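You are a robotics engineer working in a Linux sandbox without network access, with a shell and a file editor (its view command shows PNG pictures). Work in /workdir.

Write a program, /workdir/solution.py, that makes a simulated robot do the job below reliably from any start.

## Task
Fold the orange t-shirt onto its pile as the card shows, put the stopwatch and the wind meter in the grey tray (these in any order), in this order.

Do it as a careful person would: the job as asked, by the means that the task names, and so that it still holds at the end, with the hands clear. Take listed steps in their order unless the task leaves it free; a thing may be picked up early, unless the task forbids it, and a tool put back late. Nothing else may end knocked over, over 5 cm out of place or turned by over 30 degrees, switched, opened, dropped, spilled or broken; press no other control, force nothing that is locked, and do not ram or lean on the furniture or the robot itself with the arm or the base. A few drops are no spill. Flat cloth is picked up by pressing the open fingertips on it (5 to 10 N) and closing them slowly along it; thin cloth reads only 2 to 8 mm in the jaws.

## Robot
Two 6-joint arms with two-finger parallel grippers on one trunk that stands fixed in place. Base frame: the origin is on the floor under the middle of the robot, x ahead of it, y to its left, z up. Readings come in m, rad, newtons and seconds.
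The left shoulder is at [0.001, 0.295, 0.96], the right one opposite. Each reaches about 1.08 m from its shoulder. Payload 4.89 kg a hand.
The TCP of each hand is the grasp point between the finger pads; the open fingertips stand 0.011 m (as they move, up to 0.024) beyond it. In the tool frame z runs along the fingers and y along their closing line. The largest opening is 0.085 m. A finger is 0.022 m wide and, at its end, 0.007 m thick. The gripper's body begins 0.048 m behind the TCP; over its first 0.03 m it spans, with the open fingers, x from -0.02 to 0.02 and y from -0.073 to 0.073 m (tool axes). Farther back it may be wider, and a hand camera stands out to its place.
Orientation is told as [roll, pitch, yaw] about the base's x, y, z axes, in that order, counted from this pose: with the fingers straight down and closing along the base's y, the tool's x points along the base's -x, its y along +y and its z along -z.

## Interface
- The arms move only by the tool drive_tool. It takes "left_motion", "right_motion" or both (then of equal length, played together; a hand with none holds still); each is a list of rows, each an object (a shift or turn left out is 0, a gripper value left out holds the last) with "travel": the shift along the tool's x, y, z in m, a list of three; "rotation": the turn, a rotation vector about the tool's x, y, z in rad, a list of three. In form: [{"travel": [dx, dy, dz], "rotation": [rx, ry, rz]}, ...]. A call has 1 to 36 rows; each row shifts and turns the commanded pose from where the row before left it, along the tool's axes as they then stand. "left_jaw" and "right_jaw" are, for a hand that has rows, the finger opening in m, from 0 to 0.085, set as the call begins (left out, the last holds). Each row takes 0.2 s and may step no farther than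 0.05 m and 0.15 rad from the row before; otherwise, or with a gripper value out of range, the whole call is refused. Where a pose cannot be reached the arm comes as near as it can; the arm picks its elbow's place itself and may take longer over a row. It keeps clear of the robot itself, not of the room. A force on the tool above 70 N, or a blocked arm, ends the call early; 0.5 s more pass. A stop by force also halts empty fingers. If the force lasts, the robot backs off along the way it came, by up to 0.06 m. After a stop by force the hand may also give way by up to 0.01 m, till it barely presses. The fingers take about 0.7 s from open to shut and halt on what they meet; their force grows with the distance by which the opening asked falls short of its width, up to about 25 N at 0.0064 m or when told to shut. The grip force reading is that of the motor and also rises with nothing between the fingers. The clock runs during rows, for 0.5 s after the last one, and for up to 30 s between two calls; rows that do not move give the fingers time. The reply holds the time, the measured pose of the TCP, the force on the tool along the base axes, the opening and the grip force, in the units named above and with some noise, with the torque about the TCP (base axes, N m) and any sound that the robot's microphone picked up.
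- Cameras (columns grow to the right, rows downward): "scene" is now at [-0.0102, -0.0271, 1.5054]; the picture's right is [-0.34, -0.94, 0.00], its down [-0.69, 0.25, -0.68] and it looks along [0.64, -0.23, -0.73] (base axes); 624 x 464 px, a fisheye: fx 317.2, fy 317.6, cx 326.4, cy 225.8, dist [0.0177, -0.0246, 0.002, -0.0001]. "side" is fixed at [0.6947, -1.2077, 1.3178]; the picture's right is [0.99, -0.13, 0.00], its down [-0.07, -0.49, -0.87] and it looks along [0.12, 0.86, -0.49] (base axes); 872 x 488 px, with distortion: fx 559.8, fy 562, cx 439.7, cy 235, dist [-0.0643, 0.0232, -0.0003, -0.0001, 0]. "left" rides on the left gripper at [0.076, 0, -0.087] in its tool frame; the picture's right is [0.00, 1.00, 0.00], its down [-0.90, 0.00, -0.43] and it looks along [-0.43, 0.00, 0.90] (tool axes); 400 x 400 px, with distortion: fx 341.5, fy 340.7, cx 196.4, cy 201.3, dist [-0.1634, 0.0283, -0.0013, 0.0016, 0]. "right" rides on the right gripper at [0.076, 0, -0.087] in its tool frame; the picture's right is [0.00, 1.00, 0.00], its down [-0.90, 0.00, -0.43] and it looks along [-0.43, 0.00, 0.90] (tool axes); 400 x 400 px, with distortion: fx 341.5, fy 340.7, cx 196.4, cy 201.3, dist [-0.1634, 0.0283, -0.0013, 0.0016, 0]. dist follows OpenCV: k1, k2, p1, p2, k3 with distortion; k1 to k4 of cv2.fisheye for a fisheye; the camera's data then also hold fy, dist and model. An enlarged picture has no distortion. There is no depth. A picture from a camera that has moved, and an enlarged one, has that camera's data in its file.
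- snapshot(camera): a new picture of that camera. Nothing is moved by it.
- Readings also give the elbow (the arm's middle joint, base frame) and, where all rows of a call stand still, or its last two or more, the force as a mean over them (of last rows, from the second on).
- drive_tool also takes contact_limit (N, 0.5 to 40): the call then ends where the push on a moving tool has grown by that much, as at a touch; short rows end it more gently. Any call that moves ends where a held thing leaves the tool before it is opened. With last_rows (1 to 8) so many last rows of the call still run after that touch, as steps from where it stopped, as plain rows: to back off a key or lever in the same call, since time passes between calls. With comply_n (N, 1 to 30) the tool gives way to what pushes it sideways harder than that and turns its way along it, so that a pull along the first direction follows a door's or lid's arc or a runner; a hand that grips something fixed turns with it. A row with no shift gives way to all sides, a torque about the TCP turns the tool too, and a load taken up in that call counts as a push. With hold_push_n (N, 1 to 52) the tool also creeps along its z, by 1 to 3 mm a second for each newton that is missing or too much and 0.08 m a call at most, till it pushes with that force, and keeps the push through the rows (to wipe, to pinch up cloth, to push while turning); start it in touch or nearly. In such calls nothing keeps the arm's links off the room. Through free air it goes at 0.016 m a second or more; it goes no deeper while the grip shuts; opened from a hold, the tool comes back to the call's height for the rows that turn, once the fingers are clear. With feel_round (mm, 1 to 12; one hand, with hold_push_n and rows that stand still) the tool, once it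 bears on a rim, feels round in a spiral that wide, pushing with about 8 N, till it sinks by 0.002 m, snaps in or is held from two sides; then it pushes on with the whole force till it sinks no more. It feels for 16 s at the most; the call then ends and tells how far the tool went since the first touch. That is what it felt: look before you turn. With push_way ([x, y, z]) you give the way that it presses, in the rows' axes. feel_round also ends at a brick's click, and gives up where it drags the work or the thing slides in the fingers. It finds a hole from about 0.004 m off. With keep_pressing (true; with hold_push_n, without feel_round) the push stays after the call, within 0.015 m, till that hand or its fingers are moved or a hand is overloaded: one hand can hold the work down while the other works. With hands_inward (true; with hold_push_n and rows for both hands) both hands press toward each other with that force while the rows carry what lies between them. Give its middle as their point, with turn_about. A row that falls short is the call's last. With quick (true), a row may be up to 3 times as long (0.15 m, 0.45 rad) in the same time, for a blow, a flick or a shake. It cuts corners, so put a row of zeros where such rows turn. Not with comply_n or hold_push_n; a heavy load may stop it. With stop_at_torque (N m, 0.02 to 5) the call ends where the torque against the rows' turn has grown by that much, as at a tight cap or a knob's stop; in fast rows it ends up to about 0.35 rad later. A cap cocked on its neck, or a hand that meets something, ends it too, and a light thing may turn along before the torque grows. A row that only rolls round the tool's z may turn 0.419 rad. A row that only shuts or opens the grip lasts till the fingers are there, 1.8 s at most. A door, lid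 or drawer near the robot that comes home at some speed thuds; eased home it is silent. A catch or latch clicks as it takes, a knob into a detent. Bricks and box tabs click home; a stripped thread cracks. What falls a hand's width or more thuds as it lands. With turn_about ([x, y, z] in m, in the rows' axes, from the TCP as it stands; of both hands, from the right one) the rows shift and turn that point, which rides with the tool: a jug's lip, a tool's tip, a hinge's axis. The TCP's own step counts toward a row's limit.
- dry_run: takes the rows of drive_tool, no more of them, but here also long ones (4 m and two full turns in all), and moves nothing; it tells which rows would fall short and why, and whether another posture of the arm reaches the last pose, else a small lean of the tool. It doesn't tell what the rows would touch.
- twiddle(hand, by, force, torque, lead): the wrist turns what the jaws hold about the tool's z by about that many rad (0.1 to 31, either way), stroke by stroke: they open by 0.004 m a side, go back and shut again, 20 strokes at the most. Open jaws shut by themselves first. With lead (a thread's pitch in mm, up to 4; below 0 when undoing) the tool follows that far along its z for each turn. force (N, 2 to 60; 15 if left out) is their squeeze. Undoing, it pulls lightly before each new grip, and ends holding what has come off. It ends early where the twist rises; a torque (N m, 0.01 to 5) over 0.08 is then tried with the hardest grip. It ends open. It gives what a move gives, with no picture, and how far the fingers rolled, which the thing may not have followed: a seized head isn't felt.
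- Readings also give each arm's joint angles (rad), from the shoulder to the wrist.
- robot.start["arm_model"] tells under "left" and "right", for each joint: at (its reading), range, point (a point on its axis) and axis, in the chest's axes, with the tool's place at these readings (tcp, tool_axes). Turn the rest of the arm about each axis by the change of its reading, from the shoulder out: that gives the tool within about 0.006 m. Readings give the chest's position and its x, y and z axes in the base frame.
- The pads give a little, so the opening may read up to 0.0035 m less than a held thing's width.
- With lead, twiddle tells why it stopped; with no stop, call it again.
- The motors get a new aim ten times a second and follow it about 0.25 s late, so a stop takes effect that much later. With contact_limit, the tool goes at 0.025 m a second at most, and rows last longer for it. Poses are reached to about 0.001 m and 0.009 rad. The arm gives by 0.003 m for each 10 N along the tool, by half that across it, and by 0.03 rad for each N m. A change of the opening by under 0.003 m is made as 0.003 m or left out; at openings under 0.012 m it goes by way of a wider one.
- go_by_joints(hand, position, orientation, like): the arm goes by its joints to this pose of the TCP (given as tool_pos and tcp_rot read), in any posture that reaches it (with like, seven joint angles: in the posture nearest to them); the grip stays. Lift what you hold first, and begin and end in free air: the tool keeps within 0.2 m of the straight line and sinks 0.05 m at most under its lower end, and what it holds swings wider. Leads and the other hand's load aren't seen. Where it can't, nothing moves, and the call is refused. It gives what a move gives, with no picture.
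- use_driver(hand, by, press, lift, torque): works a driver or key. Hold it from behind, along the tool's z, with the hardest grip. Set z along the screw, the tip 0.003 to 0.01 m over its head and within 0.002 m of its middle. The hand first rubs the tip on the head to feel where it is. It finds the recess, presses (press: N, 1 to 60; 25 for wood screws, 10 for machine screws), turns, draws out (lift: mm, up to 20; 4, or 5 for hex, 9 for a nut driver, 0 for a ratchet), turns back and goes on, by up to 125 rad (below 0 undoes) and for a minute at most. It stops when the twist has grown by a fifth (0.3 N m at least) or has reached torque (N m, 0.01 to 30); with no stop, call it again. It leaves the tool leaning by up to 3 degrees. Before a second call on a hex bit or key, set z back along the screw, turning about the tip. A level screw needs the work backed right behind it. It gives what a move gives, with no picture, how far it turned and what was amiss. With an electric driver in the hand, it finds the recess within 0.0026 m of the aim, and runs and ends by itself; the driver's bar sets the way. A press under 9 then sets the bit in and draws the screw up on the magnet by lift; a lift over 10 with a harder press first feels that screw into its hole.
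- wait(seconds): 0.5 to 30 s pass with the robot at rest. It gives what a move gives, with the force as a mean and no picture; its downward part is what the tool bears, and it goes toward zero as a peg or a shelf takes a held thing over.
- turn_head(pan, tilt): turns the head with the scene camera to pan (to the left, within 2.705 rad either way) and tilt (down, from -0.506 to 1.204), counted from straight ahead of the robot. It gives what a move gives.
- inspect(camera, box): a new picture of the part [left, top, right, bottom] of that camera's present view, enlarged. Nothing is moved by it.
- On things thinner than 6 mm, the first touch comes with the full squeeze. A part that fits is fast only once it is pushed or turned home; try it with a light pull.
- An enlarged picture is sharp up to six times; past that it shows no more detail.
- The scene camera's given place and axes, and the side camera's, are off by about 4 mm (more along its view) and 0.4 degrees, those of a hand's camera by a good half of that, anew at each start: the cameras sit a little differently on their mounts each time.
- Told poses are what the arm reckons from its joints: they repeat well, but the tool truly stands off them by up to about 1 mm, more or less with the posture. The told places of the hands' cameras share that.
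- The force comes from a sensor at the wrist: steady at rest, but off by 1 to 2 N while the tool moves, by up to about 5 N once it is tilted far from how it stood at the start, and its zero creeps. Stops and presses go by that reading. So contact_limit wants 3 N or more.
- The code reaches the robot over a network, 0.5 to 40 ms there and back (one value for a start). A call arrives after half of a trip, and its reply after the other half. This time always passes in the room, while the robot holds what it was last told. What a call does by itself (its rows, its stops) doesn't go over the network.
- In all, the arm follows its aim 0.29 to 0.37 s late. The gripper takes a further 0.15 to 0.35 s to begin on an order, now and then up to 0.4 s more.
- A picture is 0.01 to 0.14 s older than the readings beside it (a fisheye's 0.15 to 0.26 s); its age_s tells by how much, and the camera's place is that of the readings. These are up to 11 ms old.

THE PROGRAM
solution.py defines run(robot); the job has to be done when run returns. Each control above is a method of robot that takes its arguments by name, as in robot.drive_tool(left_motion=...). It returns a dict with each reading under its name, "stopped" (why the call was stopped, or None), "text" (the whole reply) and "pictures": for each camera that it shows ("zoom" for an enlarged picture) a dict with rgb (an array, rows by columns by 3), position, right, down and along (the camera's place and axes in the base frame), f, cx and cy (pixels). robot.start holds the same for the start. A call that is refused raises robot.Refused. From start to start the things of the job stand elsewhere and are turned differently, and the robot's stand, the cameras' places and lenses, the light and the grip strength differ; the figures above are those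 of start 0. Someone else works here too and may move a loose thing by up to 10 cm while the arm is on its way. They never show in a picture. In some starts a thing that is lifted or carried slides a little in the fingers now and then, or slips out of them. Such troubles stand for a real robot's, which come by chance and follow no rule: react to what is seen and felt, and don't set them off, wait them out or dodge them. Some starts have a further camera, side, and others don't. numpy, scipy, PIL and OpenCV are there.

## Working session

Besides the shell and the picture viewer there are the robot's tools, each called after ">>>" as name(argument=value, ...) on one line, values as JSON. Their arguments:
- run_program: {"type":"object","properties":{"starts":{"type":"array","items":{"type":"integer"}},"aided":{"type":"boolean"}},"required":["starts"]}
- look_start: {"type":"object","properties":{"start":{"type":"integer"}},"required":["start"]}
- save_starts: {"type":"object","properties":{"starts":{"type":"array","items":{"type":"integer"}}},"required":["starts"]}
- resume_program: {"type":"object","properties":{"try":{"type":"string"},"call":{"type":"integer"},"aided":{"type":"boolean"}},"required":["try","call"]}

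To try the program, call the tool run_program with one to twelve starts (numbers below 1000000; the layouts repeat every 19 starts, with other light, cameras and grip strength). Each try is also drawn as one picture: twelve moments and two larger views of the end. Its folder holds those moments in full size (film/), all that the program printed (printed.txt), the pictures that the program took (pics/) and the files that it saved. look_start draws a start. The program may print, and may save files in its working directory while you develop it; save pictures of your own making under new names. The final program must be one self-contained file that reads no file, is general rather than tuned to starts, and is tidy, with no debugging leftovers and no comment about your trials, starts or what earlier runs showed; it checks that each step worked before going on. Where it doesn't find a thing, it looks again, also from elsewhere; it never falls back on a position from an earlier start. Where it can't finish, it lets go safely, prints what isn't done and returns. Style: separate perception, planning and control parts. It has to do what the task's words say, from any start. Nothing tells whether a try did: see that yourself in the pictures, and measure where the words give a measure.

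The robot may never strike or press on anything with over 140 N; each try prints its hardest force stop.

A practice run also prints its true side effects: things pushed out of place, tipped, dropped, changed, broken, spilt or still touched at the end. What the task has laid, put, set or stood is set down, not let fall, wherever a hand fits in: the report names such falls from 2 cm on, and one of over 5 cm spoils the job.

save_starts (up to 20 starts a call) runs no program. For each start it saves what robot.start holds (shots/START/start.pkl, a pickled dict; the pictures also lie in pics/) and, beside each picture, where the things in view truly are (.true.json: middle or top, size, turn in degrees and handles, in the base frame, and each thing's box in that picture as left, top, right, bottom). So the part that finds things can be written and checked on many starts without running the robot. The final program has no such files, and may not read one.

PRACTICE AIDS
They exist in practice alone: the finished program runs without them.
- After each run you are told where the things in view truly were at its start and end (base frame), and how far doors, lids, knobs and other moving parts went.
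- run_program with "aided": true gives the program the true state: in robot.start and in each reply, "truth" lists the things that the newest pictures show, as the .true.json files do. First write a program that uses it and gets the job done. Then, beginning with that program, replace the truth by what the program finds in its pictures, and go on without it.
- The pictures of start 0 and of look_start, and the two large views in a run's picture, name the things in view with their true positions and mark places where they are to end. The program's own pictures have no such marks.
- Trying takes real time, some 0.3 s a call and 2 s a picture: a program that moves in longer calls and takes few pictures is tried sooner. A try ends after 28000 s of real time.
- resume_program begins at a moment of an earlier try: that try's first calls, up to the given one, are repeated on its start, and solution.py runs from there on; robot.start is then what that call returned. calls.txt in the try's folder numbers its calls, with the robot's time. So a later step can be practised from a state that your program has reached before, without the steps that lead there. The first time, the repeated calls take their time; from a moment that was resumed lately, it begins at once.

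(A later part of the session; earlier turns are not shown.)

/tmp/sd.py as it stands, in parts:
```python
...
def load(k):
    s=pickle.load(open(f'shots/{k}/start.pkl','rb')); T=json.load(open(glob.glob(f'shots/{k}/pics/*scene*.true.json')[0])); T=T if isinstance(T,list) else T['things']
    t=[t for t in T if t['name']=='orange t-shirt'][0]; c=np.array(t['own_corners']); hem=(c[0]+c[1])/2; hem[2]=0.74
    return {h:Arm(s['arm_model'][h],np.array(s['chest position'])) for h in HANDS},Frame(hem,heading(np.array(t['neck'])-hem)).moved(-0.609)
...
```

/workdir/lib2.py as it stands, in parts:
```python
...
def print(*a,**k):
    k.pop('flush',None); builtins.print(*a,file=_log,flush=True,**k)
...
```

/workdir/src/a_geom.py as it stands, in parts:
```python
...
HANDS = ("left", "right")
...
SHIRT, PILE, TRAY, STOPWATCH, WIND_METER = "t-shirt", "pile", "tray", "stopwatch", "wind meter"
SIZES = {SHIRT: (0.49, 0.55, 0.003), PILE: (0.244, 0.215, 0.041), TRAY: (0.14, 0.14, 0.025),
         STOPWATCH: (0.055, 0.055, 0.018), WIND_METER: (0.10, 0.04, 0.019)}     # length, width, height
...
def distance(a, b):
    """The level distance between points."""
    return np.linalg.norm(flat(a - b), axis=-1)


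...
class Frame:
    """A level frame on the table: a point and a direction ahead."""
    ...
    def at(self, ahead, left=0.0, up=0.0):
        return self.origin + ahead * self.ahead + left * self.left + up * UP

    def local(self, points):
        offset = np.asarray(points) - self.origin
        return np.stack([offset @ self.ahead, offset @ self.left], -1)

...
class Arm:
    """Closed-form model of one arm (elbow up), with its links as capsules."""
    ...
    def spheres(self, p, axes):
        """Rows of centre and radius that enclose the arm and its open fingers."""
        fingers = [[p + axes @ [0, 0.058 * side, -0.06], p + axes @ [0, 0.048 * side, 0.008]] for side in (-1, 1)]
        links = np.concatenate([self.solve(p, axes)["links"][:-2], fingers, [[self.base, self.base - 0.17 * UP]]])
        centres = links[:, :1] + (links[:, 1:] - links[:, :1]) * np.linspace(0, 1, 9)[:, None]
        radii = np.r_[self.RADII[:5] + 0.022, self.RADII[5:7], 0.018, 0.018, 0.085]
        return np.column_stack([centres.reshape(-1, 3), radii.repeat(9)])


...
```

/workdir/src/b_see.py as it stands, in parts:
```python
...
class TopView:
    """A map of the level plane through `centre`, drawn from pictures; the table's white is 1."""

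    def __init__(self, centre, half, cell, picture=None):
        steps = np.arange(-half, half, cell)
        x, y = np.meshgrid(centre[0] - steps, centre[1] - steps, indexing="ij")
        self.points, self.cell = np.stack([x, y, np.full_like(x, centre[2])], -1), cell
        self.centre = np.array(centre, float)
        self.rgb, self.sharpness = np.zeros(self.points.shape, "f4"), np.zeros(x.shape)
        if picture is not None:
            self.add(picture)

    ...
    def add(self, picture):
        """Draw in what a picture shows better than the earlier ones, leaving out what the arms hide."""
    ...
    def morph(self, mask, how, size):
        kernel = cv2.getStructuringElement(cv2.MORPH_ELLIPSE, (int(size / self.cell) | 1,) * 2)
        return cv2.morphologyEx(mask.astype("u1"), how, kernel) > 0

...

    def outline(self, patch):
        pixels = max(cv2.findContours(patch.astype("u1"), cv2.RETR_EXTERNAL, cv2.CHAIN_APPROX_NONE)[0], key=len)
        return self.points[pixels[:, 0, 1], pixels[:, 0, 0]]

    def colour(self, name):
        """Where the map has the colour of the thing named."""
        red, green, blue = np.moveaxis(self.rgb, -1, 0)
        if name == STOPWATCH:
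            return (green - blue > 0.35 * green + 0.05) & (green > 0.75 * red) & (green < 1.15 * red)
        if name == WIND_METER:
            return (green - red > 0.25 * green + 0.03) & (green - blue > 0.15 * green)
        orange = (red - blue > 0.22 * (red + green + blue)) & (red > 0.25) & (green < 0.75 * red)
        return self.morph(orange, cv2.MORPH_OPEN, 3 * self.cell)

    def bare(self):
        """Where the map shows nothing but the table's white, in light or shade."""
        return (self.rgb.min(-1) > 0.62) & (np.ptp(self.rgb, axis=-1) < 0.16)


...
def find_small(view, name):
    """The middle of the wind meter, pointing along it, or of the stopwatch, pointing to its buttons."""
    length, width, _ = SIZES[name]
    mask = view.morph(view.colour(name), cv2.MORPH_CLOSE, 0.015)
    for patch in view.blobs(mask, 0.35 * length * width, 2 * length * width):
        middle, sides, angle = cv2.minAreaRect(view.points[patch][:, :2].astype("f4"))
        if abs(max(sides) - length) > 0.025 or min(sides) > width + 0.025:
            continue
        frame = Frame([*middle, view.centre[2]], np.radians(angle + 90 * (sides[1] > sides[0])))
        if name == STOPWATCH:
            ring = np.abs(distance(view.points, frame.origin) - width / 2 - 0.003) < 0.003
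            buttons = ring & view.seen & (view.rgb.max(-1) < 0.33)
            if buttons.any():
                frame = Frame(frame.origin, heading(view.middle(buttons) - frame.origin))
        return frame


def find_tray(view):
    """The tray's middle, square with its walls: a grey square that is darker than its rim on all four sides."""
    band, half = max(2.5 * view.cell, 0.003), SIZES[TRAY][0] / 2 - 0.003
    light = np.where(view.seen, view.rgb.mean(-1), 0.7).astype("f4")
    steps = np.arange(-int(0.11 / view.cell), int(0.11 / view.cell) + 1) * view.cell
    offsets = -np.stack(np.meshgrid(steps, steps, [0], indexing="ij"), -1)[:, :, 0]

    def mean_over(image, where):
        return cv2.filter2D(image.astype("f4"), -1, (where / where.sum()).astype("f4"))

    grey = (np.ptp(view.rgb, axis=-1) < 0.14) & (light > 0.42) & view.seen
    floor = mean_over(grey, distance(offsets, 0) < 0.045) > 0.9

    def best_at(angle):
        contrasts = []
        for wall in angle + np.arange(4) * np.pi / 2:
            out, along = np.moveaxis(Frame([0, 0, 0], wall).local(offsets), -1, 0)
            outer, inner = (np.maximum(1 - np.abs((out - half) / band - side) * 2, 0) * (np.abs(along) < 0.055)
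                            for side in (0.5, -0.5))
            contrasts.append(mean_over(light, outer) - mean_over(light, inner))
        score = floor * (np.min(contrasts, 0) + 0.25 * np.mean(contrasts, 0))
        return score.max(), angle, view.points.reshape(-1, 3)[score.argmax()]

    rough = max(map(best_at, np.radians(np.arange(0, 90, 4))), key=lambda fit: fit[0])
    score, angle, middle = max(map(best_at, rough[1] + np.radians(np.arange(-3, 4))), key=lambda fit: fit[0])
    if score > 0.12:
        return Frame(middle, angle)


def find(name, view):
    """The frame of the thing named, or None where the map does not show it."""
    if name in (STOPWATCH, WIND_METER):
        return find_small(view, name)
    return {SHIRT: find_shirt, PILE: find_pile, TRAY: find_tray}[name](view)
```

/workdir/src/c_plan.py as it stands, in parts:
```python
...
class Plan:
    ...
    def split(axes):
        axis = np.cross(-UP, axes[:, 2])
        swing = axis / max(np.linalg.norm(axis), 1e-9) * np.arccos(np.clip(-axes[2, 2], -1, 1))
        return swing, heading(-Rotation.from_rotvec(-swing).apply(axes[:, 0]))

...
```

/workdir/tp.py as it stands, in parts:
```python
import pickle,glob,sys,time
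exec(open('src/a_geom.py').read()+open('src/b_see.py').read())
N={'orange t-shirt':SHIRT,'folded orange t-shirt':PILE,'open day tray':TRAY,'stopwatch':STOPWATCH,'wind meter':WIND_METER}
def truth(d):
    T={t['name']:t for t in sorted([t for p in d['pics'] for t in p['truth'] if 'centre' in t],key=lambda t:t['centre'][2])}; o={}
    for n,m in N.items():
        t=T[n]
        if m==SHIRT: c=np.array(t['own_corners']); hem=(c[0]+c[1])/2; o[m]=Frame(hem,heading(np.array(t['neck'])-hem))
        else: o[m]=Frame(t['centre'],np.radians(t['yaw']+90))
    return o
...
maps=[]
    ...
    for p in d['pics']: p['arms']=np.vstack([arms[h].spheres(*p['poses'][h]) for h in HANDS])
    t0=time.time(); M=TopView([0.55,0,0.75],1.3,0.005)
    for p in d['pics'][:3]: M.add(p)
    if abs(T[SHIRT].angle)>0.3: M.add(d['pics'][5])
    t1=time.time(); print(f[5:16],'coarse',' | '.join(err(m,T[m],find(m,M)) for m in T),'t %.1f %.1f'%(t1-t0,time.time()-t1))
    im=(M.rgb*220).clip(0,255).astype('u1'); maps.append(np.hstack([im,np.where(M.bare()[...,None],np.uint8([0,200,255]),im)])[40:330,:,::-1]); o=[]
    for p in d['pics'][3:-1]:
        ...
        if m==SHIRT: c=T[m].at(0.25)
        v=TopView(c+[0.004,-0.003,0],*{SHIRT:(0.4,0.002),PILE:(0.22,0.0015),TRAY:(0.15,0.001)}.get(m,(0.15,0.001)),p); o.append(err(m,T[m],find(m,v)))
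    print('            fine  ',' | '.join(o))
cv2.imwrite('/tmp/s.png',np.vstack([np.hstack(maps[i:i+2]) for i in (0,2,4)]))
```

View /tmp/s.png

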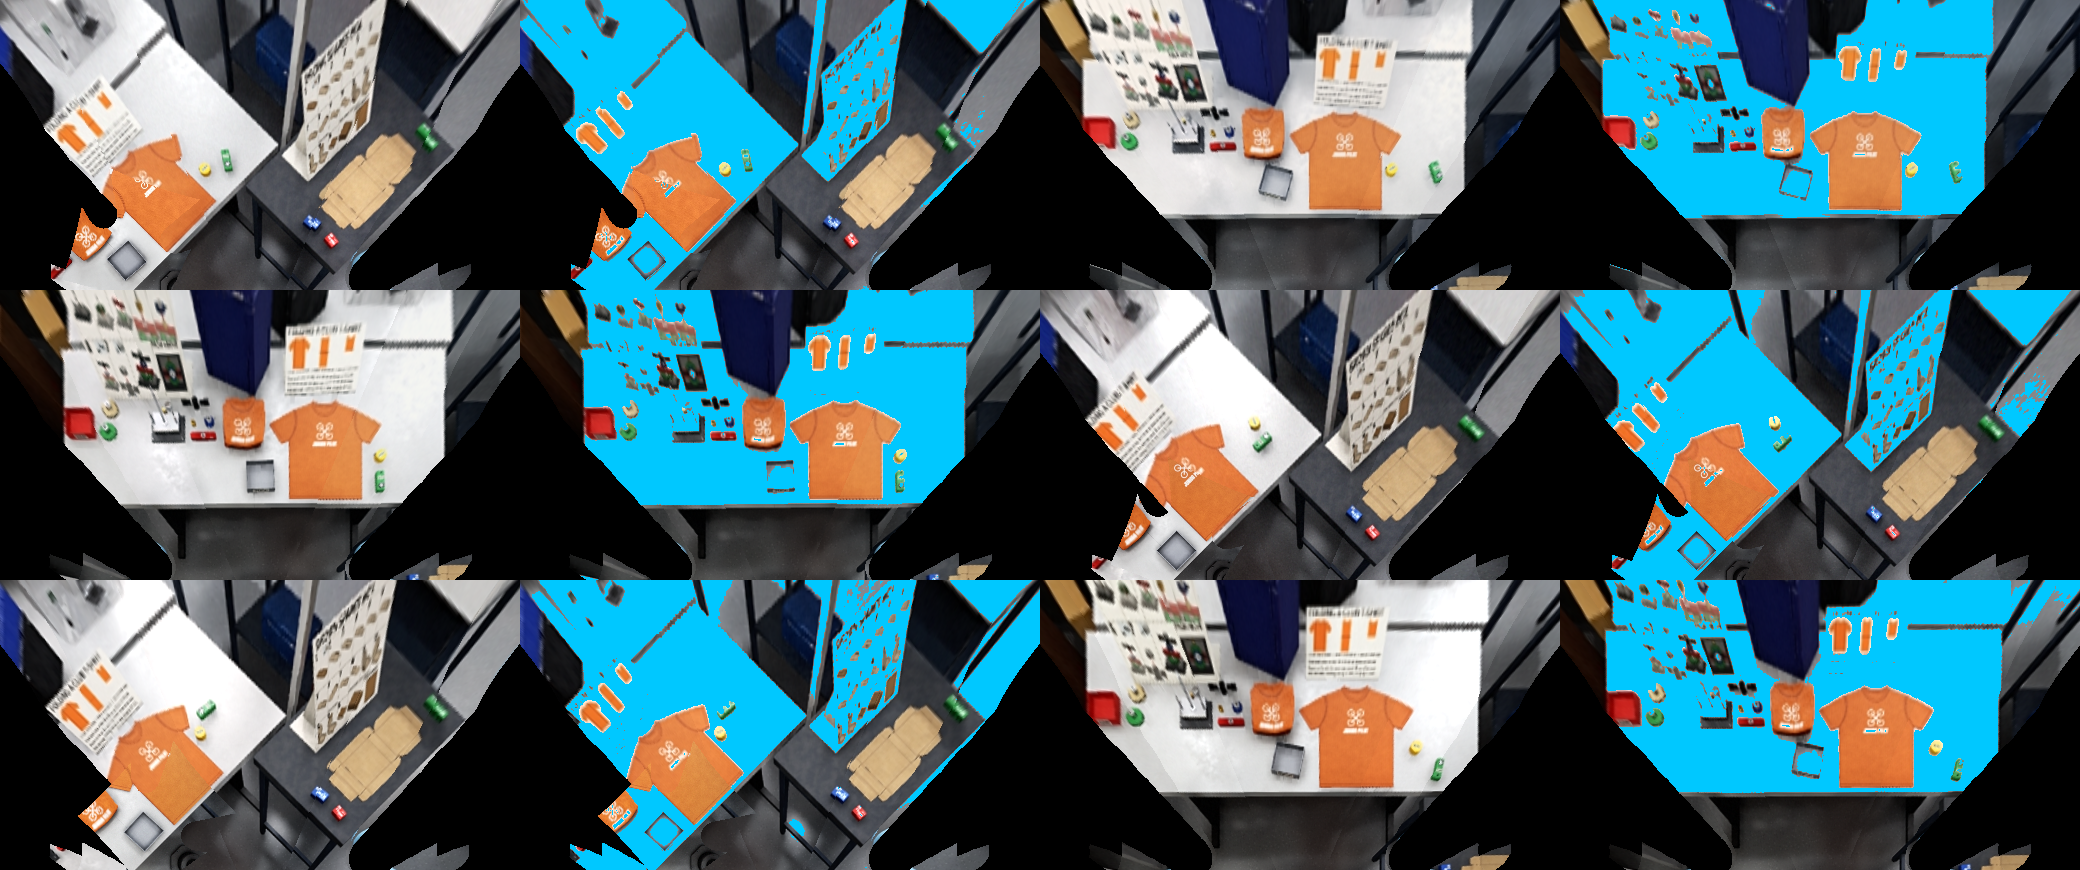

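```bash
cd /workdir && python3 - <<'E'
s=open('src/a_geom.py').read()
s=s.replace("radii = np.r_[self.RADII[:5] + 0.022, self.RADII[5:7], 0.018, 0.018, 0.085]","radii = np.r_[self.RADII[:5] + 0.012, self.RADII[5:7], 0.014, 0.014, 0.075]")
s=s.replace("p + axes @ [0, 0.048 * side, 0.008]","p + axes @ [0, 0.048 * side, 0.006]")
open('src/a_geom.py','w').write(s)
s=open('src/b_see.py').read()
s=s.replace("cell, picture=None):","cell, pictures):").replace("""        if picture is not None:
            self.add(picture)""","""        for picture in pictures:
            self.add(picture)""")
s=s.replace('''    def outline(self, patch):
        pixels = max(cv2.findContours(patch.astype("u1"), cv2.RETR_EXTERNAL, cv2.CHAIN_APPROX_NONE)[0], key=len)
        return self.points[pixels[:, 0, 1], pixels[:, 0, 0]]
''','''    def outline(self, patch):
        """The points of a patch's border, but for those where the view ends."""
        inner, seen = (self.morph(mask, cv2.MORPH_ERODE, size * self.cell) for mask, size in ((patch, 3), (self.seen, 7)))
        return self.points[patch & ~inner & seen]
''').replace("int(size / self.cell) | 1","round(size / self.cell) | 1")
s=s.replace("(green - blue > 0.35 * green + 0.05) & (green > 0.75 * red)","(green - blue > 0.22 * green + 0.04) & (green > 0.82 * red)")
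s=s.replace("(green - red > 0.25 * green + 0.03) & (green - blue > 0.15 * green)","(green - red > 0.15 * green + 0.03) & (green - blue > 0.1 * green)")
s=s.replace("band, half = max(2.5 * view.cell, 0.003)","band, half = max(4 * view.cell, 0.003)")
s=s.replace("& (light > 0.42) & view.seen","& (light > 0.4) & (light < 0.88) & view.seen").replace("distance(offsets, 0) < 0.045) > 0.9","distance(offsets, 0) < 0.04) > 0.9")
s=s.replace("    if score > 0.12:","    print('score %.2f'%score,end=' ')\n    if score > 0.12:")
open('src/b_see.py','w').write(s)
s=open('tp.py').read()
s=s.replace("""M=TopView([0.55,0,0.75],1.3,0.005)
    for p in d['pics'][:3]: M.add(p)
    if abs(T[SHIRT].angle)>0.3: M.add(d['pics'][5])""","""M=TopView(T[SHIRT].at(0.2,0,0.008),0.8,0.005,d['pics'][:3]+d['pics'][4:6]*int(abs(T[SHIRT].angle)>0.3))""").replace("0.001)),p)","0.001)),[p])").replace("[40:330,:,::-1]","[:,:,::-1]").replace("maps.append(np.hstack([im,np.where(M.bare()[...,None],np.uint8([0,200,255]),im)])","maps.append(np.hstack([im])").replace("np.hstack(maps[i:i+2]) for i in (0,2,4)","np.hstack(maps[i:i+3]) for i in (0,3)")
open('tp.py','w').write(s)
E
python3 tp.py
```

```text
score 0.19 020_start27 coarse    2   6   2° | None |   -4  -2   0° |   11   8   1° |   -4 -13   2° t 0.3 1.4
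score 0.44 score 0.46             fine     -1   2   0° |    1  -1  -3° |   -1   1   0° |   -1   1   0° |   -0   2   1° |   -0  -2   1°
score 0.14 021_start19 coarse    0   5   1° |   12   7  -1° |  197 479  -4° |   -3   6 103° |    2  -7  -2° t 0.2 1.5
score 0.39 score 0.41             fine      8  -0  -0° |    1   0  -1° |    3   2   1° |    3   1   0° |    3  -4  -3° |   -3   5  -0°
score 0.18 021_start25 coarse   -0   6   0° |   20   4  -1° |  329 271 -17° |   -1   3  99° |   -1   0  -2° t 0.2 1.6
score 0.02 score 0.01             fine      4  -3  -0° |    1   4   1° | None | None |   -1  -3   2° |   -1   3  -0°
score 0.12 021_start30 coarse    6   2  -0° |   19 -32 -87° |   -2  -5   2° |   -1   0  69° |   -0   1   2° t 0.3 1.6
score 0.35 score 0.37             fine      2  -3   0° |    0  -1  -1° |    2  -2   0° |    1  -2   0° |   -0  -0   9° |    0   1   1°
score 0.15 021_start32 coarse   -1   3   0° | None |  101-1412  -2° | None |    4 -11   1° t 0.3 1.5
score 0.03 score 0.35             fine     -5   1   0° |   -1   0  -2° | None |   -3   0   0° |   -2   1   1° |    2   2   0°
score 0.18 021_start48 coarse   10   2  -0° |   40   9  -1° |  252 360  20° |   23  -5 171° |   17  -6  -6° t 0.2 1.7
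score 0.31 score 0.27             fine      2  -4   0° |   -5  -2  -1° |   -1  -2   1° |   -1  -2  -1° |   -0  -5  -2° |    0  -5   0°
score 0.14 021_start54 coarse    6  11   1° |   34  26   2° |  944-955 -38° |   20  14 156° |  -21 -13   2° t 0.2 1.6
score 0.42 score 0.51             fine     -3   3   0° |   -5   2  -1° |   -2   2   0° |   -1   1   0° |   -2   1  -4° |    2  -1   0°
```

```bash
cd /workdir && cat > /tmp/tt.py <<'E'
exec(open('tp.py').read().split('maps=[]')[0])
A=[];B=[]
for f in sorted(glob.glob('runs/02[01]*/data.pkl')):
    d=pickle.load(open(f,'rb')); arms={h:Arm(d['model'][h],np.array(d['chest'])) for h in HANDS}; T=truth(d)
    for p in d['pics']: p['arms']=np.vstack([arms[h].spheres(*p['poses'][h]) for h in HANDS])
    c=T[TRAY if abs(T[SHIRT].angle)<0.3 else STOPWATCH].origin
    A.append(TopView(c,0.14,0.00125,d['pics'][:3]).rgb); v=TopView(T[TRAY].at(0,0,0.013),0.14,0.00125,d['pics'][5:6]); B.append(v.rgb)
    print(A[-1][112,112].round(2),A[-1][100,112].round(2),B[-1][112,112].round(2))
cv2.imwrite('/tmp/s.png',(np.vstack([np.hstack(A),np.hstack(B)])[...,::-1]*220).clip(0,255))
E
python3 /tmp/tt.py
```

```text
[1.17 1.06 0.4 ] [1.15 1.09 0.63] [0.8  0.82 0.85]
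[0.89 0.9  0.93] [0.85 0.87 0.9 ] [0.83 0.85 0.89]
[0.86 0.87 0.9 ] [0.84 0.85 0.88] [0.89 0.9  0.92]
[1.05 1.03 0.74] [0.94 0.96 0.84] [0.81 0.82 0.86]
[1.12 1.   0.48] [1.17 1.11 0.76] [0.88 0.9  0.93]
[0.83 0.84 0.87] [0.82 0.83 0.86] [0.86 0.87 0.89]
[0.89 0.9  0.92] [0.88 0.89 0.92] [0.84 0.86 0.9 ][ WARN:0@1.245] global loadsave.cpp:1063 imwrite_ Unsupported depth image for selected encoder is fallbacked to CV_8U.
```

View /tmp/s.png

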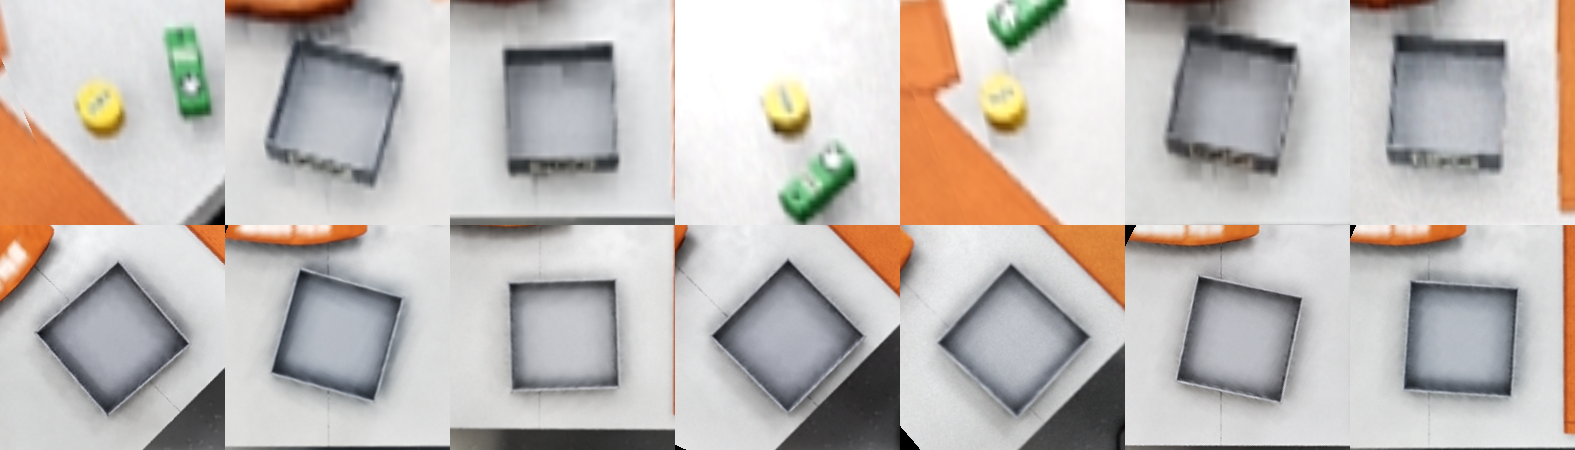

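```bash
cd /workdir && python3 - <<'E'
s=open('src/b_see.py').read()
a=s.index('def find_tray'); b=s.index('def find(name')
s=s[:a]+'''def find_tray(view):
    """The tray's middle, square with its walls: four dark bands between a light floor and the table."""
    band, half = 3.5 * view.cell, SIZES[TRAY][0] / 2 - 0.005 + 2 * view.cell
    light = np.where(view.seen, view.rgb.max(-1), 0.8)
    steps = np.arange(-int(0.115 / view.cell), int(0.115 / view.cell) + 1) * view.cell
    offsets = -np.stack(np.meshgrid(steps, steps, [0], indexing="ij"), -1)[:, :, 0]

    def mean_over(image, weights):
        return cv2.filter2D(image.astype("f4"), -1, (weights / weights.sum()).astype("f4"))

    middle = distance(offsets, 0) < 0.035
    floor = mean_over(light, middle)
    plain = mean_over((np.ptp(view.rgb, axis=-1) < 0.14) & (np.abs(light - floor) < 0.25) & view.seen, middle) > 0.6

    def best_at(angle):
        contrasts = []
        for wall in angle + np.arange(4) * np.pi / 2:
            out, along = np.moveaxis(Frame([0, 0, 0], wall).local(offsets), -1, 0)
            outer, inner = (mean_over(light, np.maximum(1 - 2 * np.abs((out - half) / band - side), 0) * (np.abs(along) < 0.055))
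                            for side in (0.5, -0.5))
            contrasts.append(np.minimum(outer, floor + 0.1) - inner)
        score = plain * (0.7 * np.min(contrasts, 0) + 0.3 * np.mean(contrasts, 0))
        return score.max(), angle, view.points.reshape(-1, 3)[score.argmax()]

    rough = max(map(best_at, np.radians(np.arange(0, 90, 5))), key=lambda fit: fit[0])
    score, angle, place = max(map(best_at, rough[1] + np.radians(np.arange(-3, 4))), key=lambda fit: fit[0])
    print('score %.2f'%score,end=' ')
    if score > 0.12:
        return Frame(place, angle)


'''+s[b:]
open('src/b_see.py','w').write(s)
E
python3 tp.py; cat > /tmp/tt.py <<'E'
exec(open('tp.py').read().split('maps=[]')[0])
d=pickle.load(open('runs/021_start32/data.pkl','rb')); arms={h:Arm(d['model'][h],np.array(d['chest'])) for h in HANDS}; T=truth(d)
for p in d['pics']: p['arms']=np.vstack([arms[h].spheres(*p['poses'][h]) for h in HANDS])
v=TopView(T[STOPWATCH].origin,0.08,0.005,d['pics'][:3]+d['pics'][4:6]); print('\n'.join(''.join('#' if c else '.' for c in r) for r in v.colour(STOPWATCH)[4:26]))
E
python3 /tmp/tt.py
```

```text
score 0.30 020_start27 coarse    2   6   2° | None |   -4  -2   3° |   11   8   1° |   -4 -13   2° t 0.3 1.6
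score 0.36 score 0.36             fine     -1   2   0° |    1  -1  -3° |   -1   1   0° |   -1   1   0° |   -0   2   1° |   -0  -2   1°
score 0.28 021_start19 coarse    0   5   1° |   12   7  -1° |    1   2   1° |   -3   6 103° |    2  -7  -2° t 0.2 1.6
score 0.30 score 0.31             fine      8  -0  -0° |    1   0  -1° |    3   2   1° |    3   1   0° |    3  -4  -3° |   -3   5  -0°
score 0.28 021_start25 coarse   -0   6   0° |   20   4  -1° |    5   2  -2° |   -1   3  99° |   -1   0  -2° t 0.2 1.5
score 0.26 score 0.27             fine      4  -3  -0° |    1   4   1° |    4  -1   0° |    3  -1   0° |   -1  -3   2° |   -1   3  -0°
score 0.17 021_start30 coarse    6   2  -0° |   19 -32 -87° |   -2  -5   4° |   -1   0  69° |   -0   1   2° t 0.3 1.6
score 0.28 score 0.31             fine      2  -3   0° |    0  -1  -1° |    2  -2   0° |    1  -2   0° |   -0  -0   9° |    0   1   1°
score 0.23 021_start32 coarse   -1   3   0° | None |   -6  -1   1° | None |    4 -11   1° t 0.3 1.6
score 0.25 score 0.27             fine     -5   1   0° |   -1   0  -2° |   -3   0   0° |   -3   0   0° |   -2   1   1° |    2   2   0°
score 0.19 021_start48 coarse   10   2  -0° |   40   9  -1° |   15   8   1° |   23  -5 171° |   17  -6  -6° t 0.2 1.7
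score 0.21 score 0.18             fine      2  -4   0° |   -5  -2  -1° |   -1  -2   1° |   -1  -2   2° |   -0  -5  -2° |    0  -5   0°
score 0.24 021_start54 coarse    6  11   1° |   34  26   2° |  201 497 -41° |   20  14 156° |  -21 -13   2° t 0.2 1.5
score 0.33 score 0.41             fine     -3   3   0° |   -5   2  -1° |   -2   2   0° |   -1   1   0° |   -2   1  -4° |    2  -1   0°
................................
................................
................................
................................
............###.................
...........####.................
..........####..................
.........###.....#..............
.........##.....###.............
...............####.............
.........##..#######............
.........###########............
..........##########............
..........#######..#............
..........#........#............
................................
................................
................................
................................
................................
................................
................................
```

```bash
cd /workdir && python3 - <<'E'
s=open('src/b_see.py').read()
s=s.replace("cv2.MORPH_CLOSE, 0.015)","cv2.MORPH_CLOSE, 0.024)")
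s=s.replace("    plain = mean_over((np.ptp(view.rgb, axis=-1) < 0.14) & (np.abs(light - floor) < 0.25) & view.seen, middle) > 0.6\n",
"    grey = mean_over((np.ptp(view.rgb, axis=-1) < 0.14) & view.seen, middle) > 0.9\n    blemish = np.sqrt(np.maximum(mean_over(light**2, middle) - floor**2, 0)) + 0.1 * distance(view.points, view.centre)\n")
s=s.replace("score = plain * (0.7 * np.min(contrasts, 0) + 0.3 * np.mean(contrasts, 0))","score = grey * (0.7 * np.min(contrasts, 0) + 0.3 * np.mean(contrasts, 0) - 0.7 * blemish)")
s=s.replace("score > 0.12","score > 0.09")
open('src/b_see.py','w').write(s)
s=open('tp.py').read()
s=s.replace("    print('            fine  '","    v=TopView(T[SHIRT].at(0.35,0.79,0.023),0.15,0.001,d['pics'][-1:]); print('plate',find(TRAY,v),end=' '); M.sharpness[distance(M.points,T[TRAY].origin)<0.1]=0; print('second',find(TRAY,M) is None)\n    print('            fine  '")
open('tp.py','w').write(s)
E
python3 tp.py
```

```text
score 0.27 020_start27 coarse    2   6   2° | None |   -4  -2   3° |   11   8   1° |   -4 -13   2° t 0.3 1.5
score 0.35 score 0.33 score 0.02 plate None score 0.06 second True
            fine     -1   2   0° |    1  -1  -3° |   -1   1   0° |   -1   1   0° |   -0   2   1° |   -0  -2   1°
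score 0.24 021_start19 coarse    0   5   1° |   12   7  -1° |    1   2   1° |   -3   6 103° |    2  -7  -2° t 0.2 1.5
score 0.29 score 0.31 score 0.00 plate None score 0.04 second True
            fine      8  -0  -0° |    1   0  -1° |    3   2   1° |    3   1   0° |    3  -4  -3° |   -3   5  -0°
score 0.23 021_start25 coarse   -0   6   0° |   20   4  -1° |    5   2  -2° |   -1   3  99° |   -1   0  -2° t 0.2 1.6
score 0.25 score 0.26 score -0.00 plate None score 0.05 second True
            fine      4  -3  -0° |    1   4   1° |    4  -2   0° |    3  -1   0° |   -1  -3   2° |   -1   3  -0°
score 0.14 021_start30 coarse    6   2  -0° |   19 -32 -87° |   -2  -5   4° |   -1   0  69° |   -0   1   2° t 0.3 1.5
score 0.27 score 0.29 score 0.01 plate None score 0.07 second True
            fine      2  -3   0° |    0  -1  -1° |    2  -2   0° |    1  -2   0° |   -0  -0   9° |    0   1   1°
score 0.20 021_start32 coarse   -1   3   0° | None |   -6  -1   1° |    8   8  20° |    4 -11   1° t 0.3 1.5
score 0.25 score 0.25 score -0.00 plate None score 0.03 second True
            fine     -5   1   0° |   -1   0  -2° |   -3   0   0° |   -3   0   0° |   -2   1   1° |    2   2   0°
score 0.14 021_start48 coarse   10   2  -0° |   40   9  -1° |   15   8   1° |   18  -4 171° |   17  -6  -6° t 0.2 1.4
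score 0.21 score 0.18 score 0.00 plate None score 0.09 second False
            fine      2  -4   0° |   -5  -2  -1° |   -1  -2   1° |   -1  -2   2° |   -0  -5  -2° |    0  -5   0°
score 0.13 021_start54 coarse    6  11   1° |   34  26   2° |    8  22   5° |   20  14 156° |  -21 -13   2° t 0.2 1.4
score 0.32 score 0.40 score 0.00 plate None score 0.05 second True
            fine     -3   3   0° |   -5   2  -1° |   -2   2   0° |   -1   1   0° |   -2   1  -4° |    2  -1   0°
```

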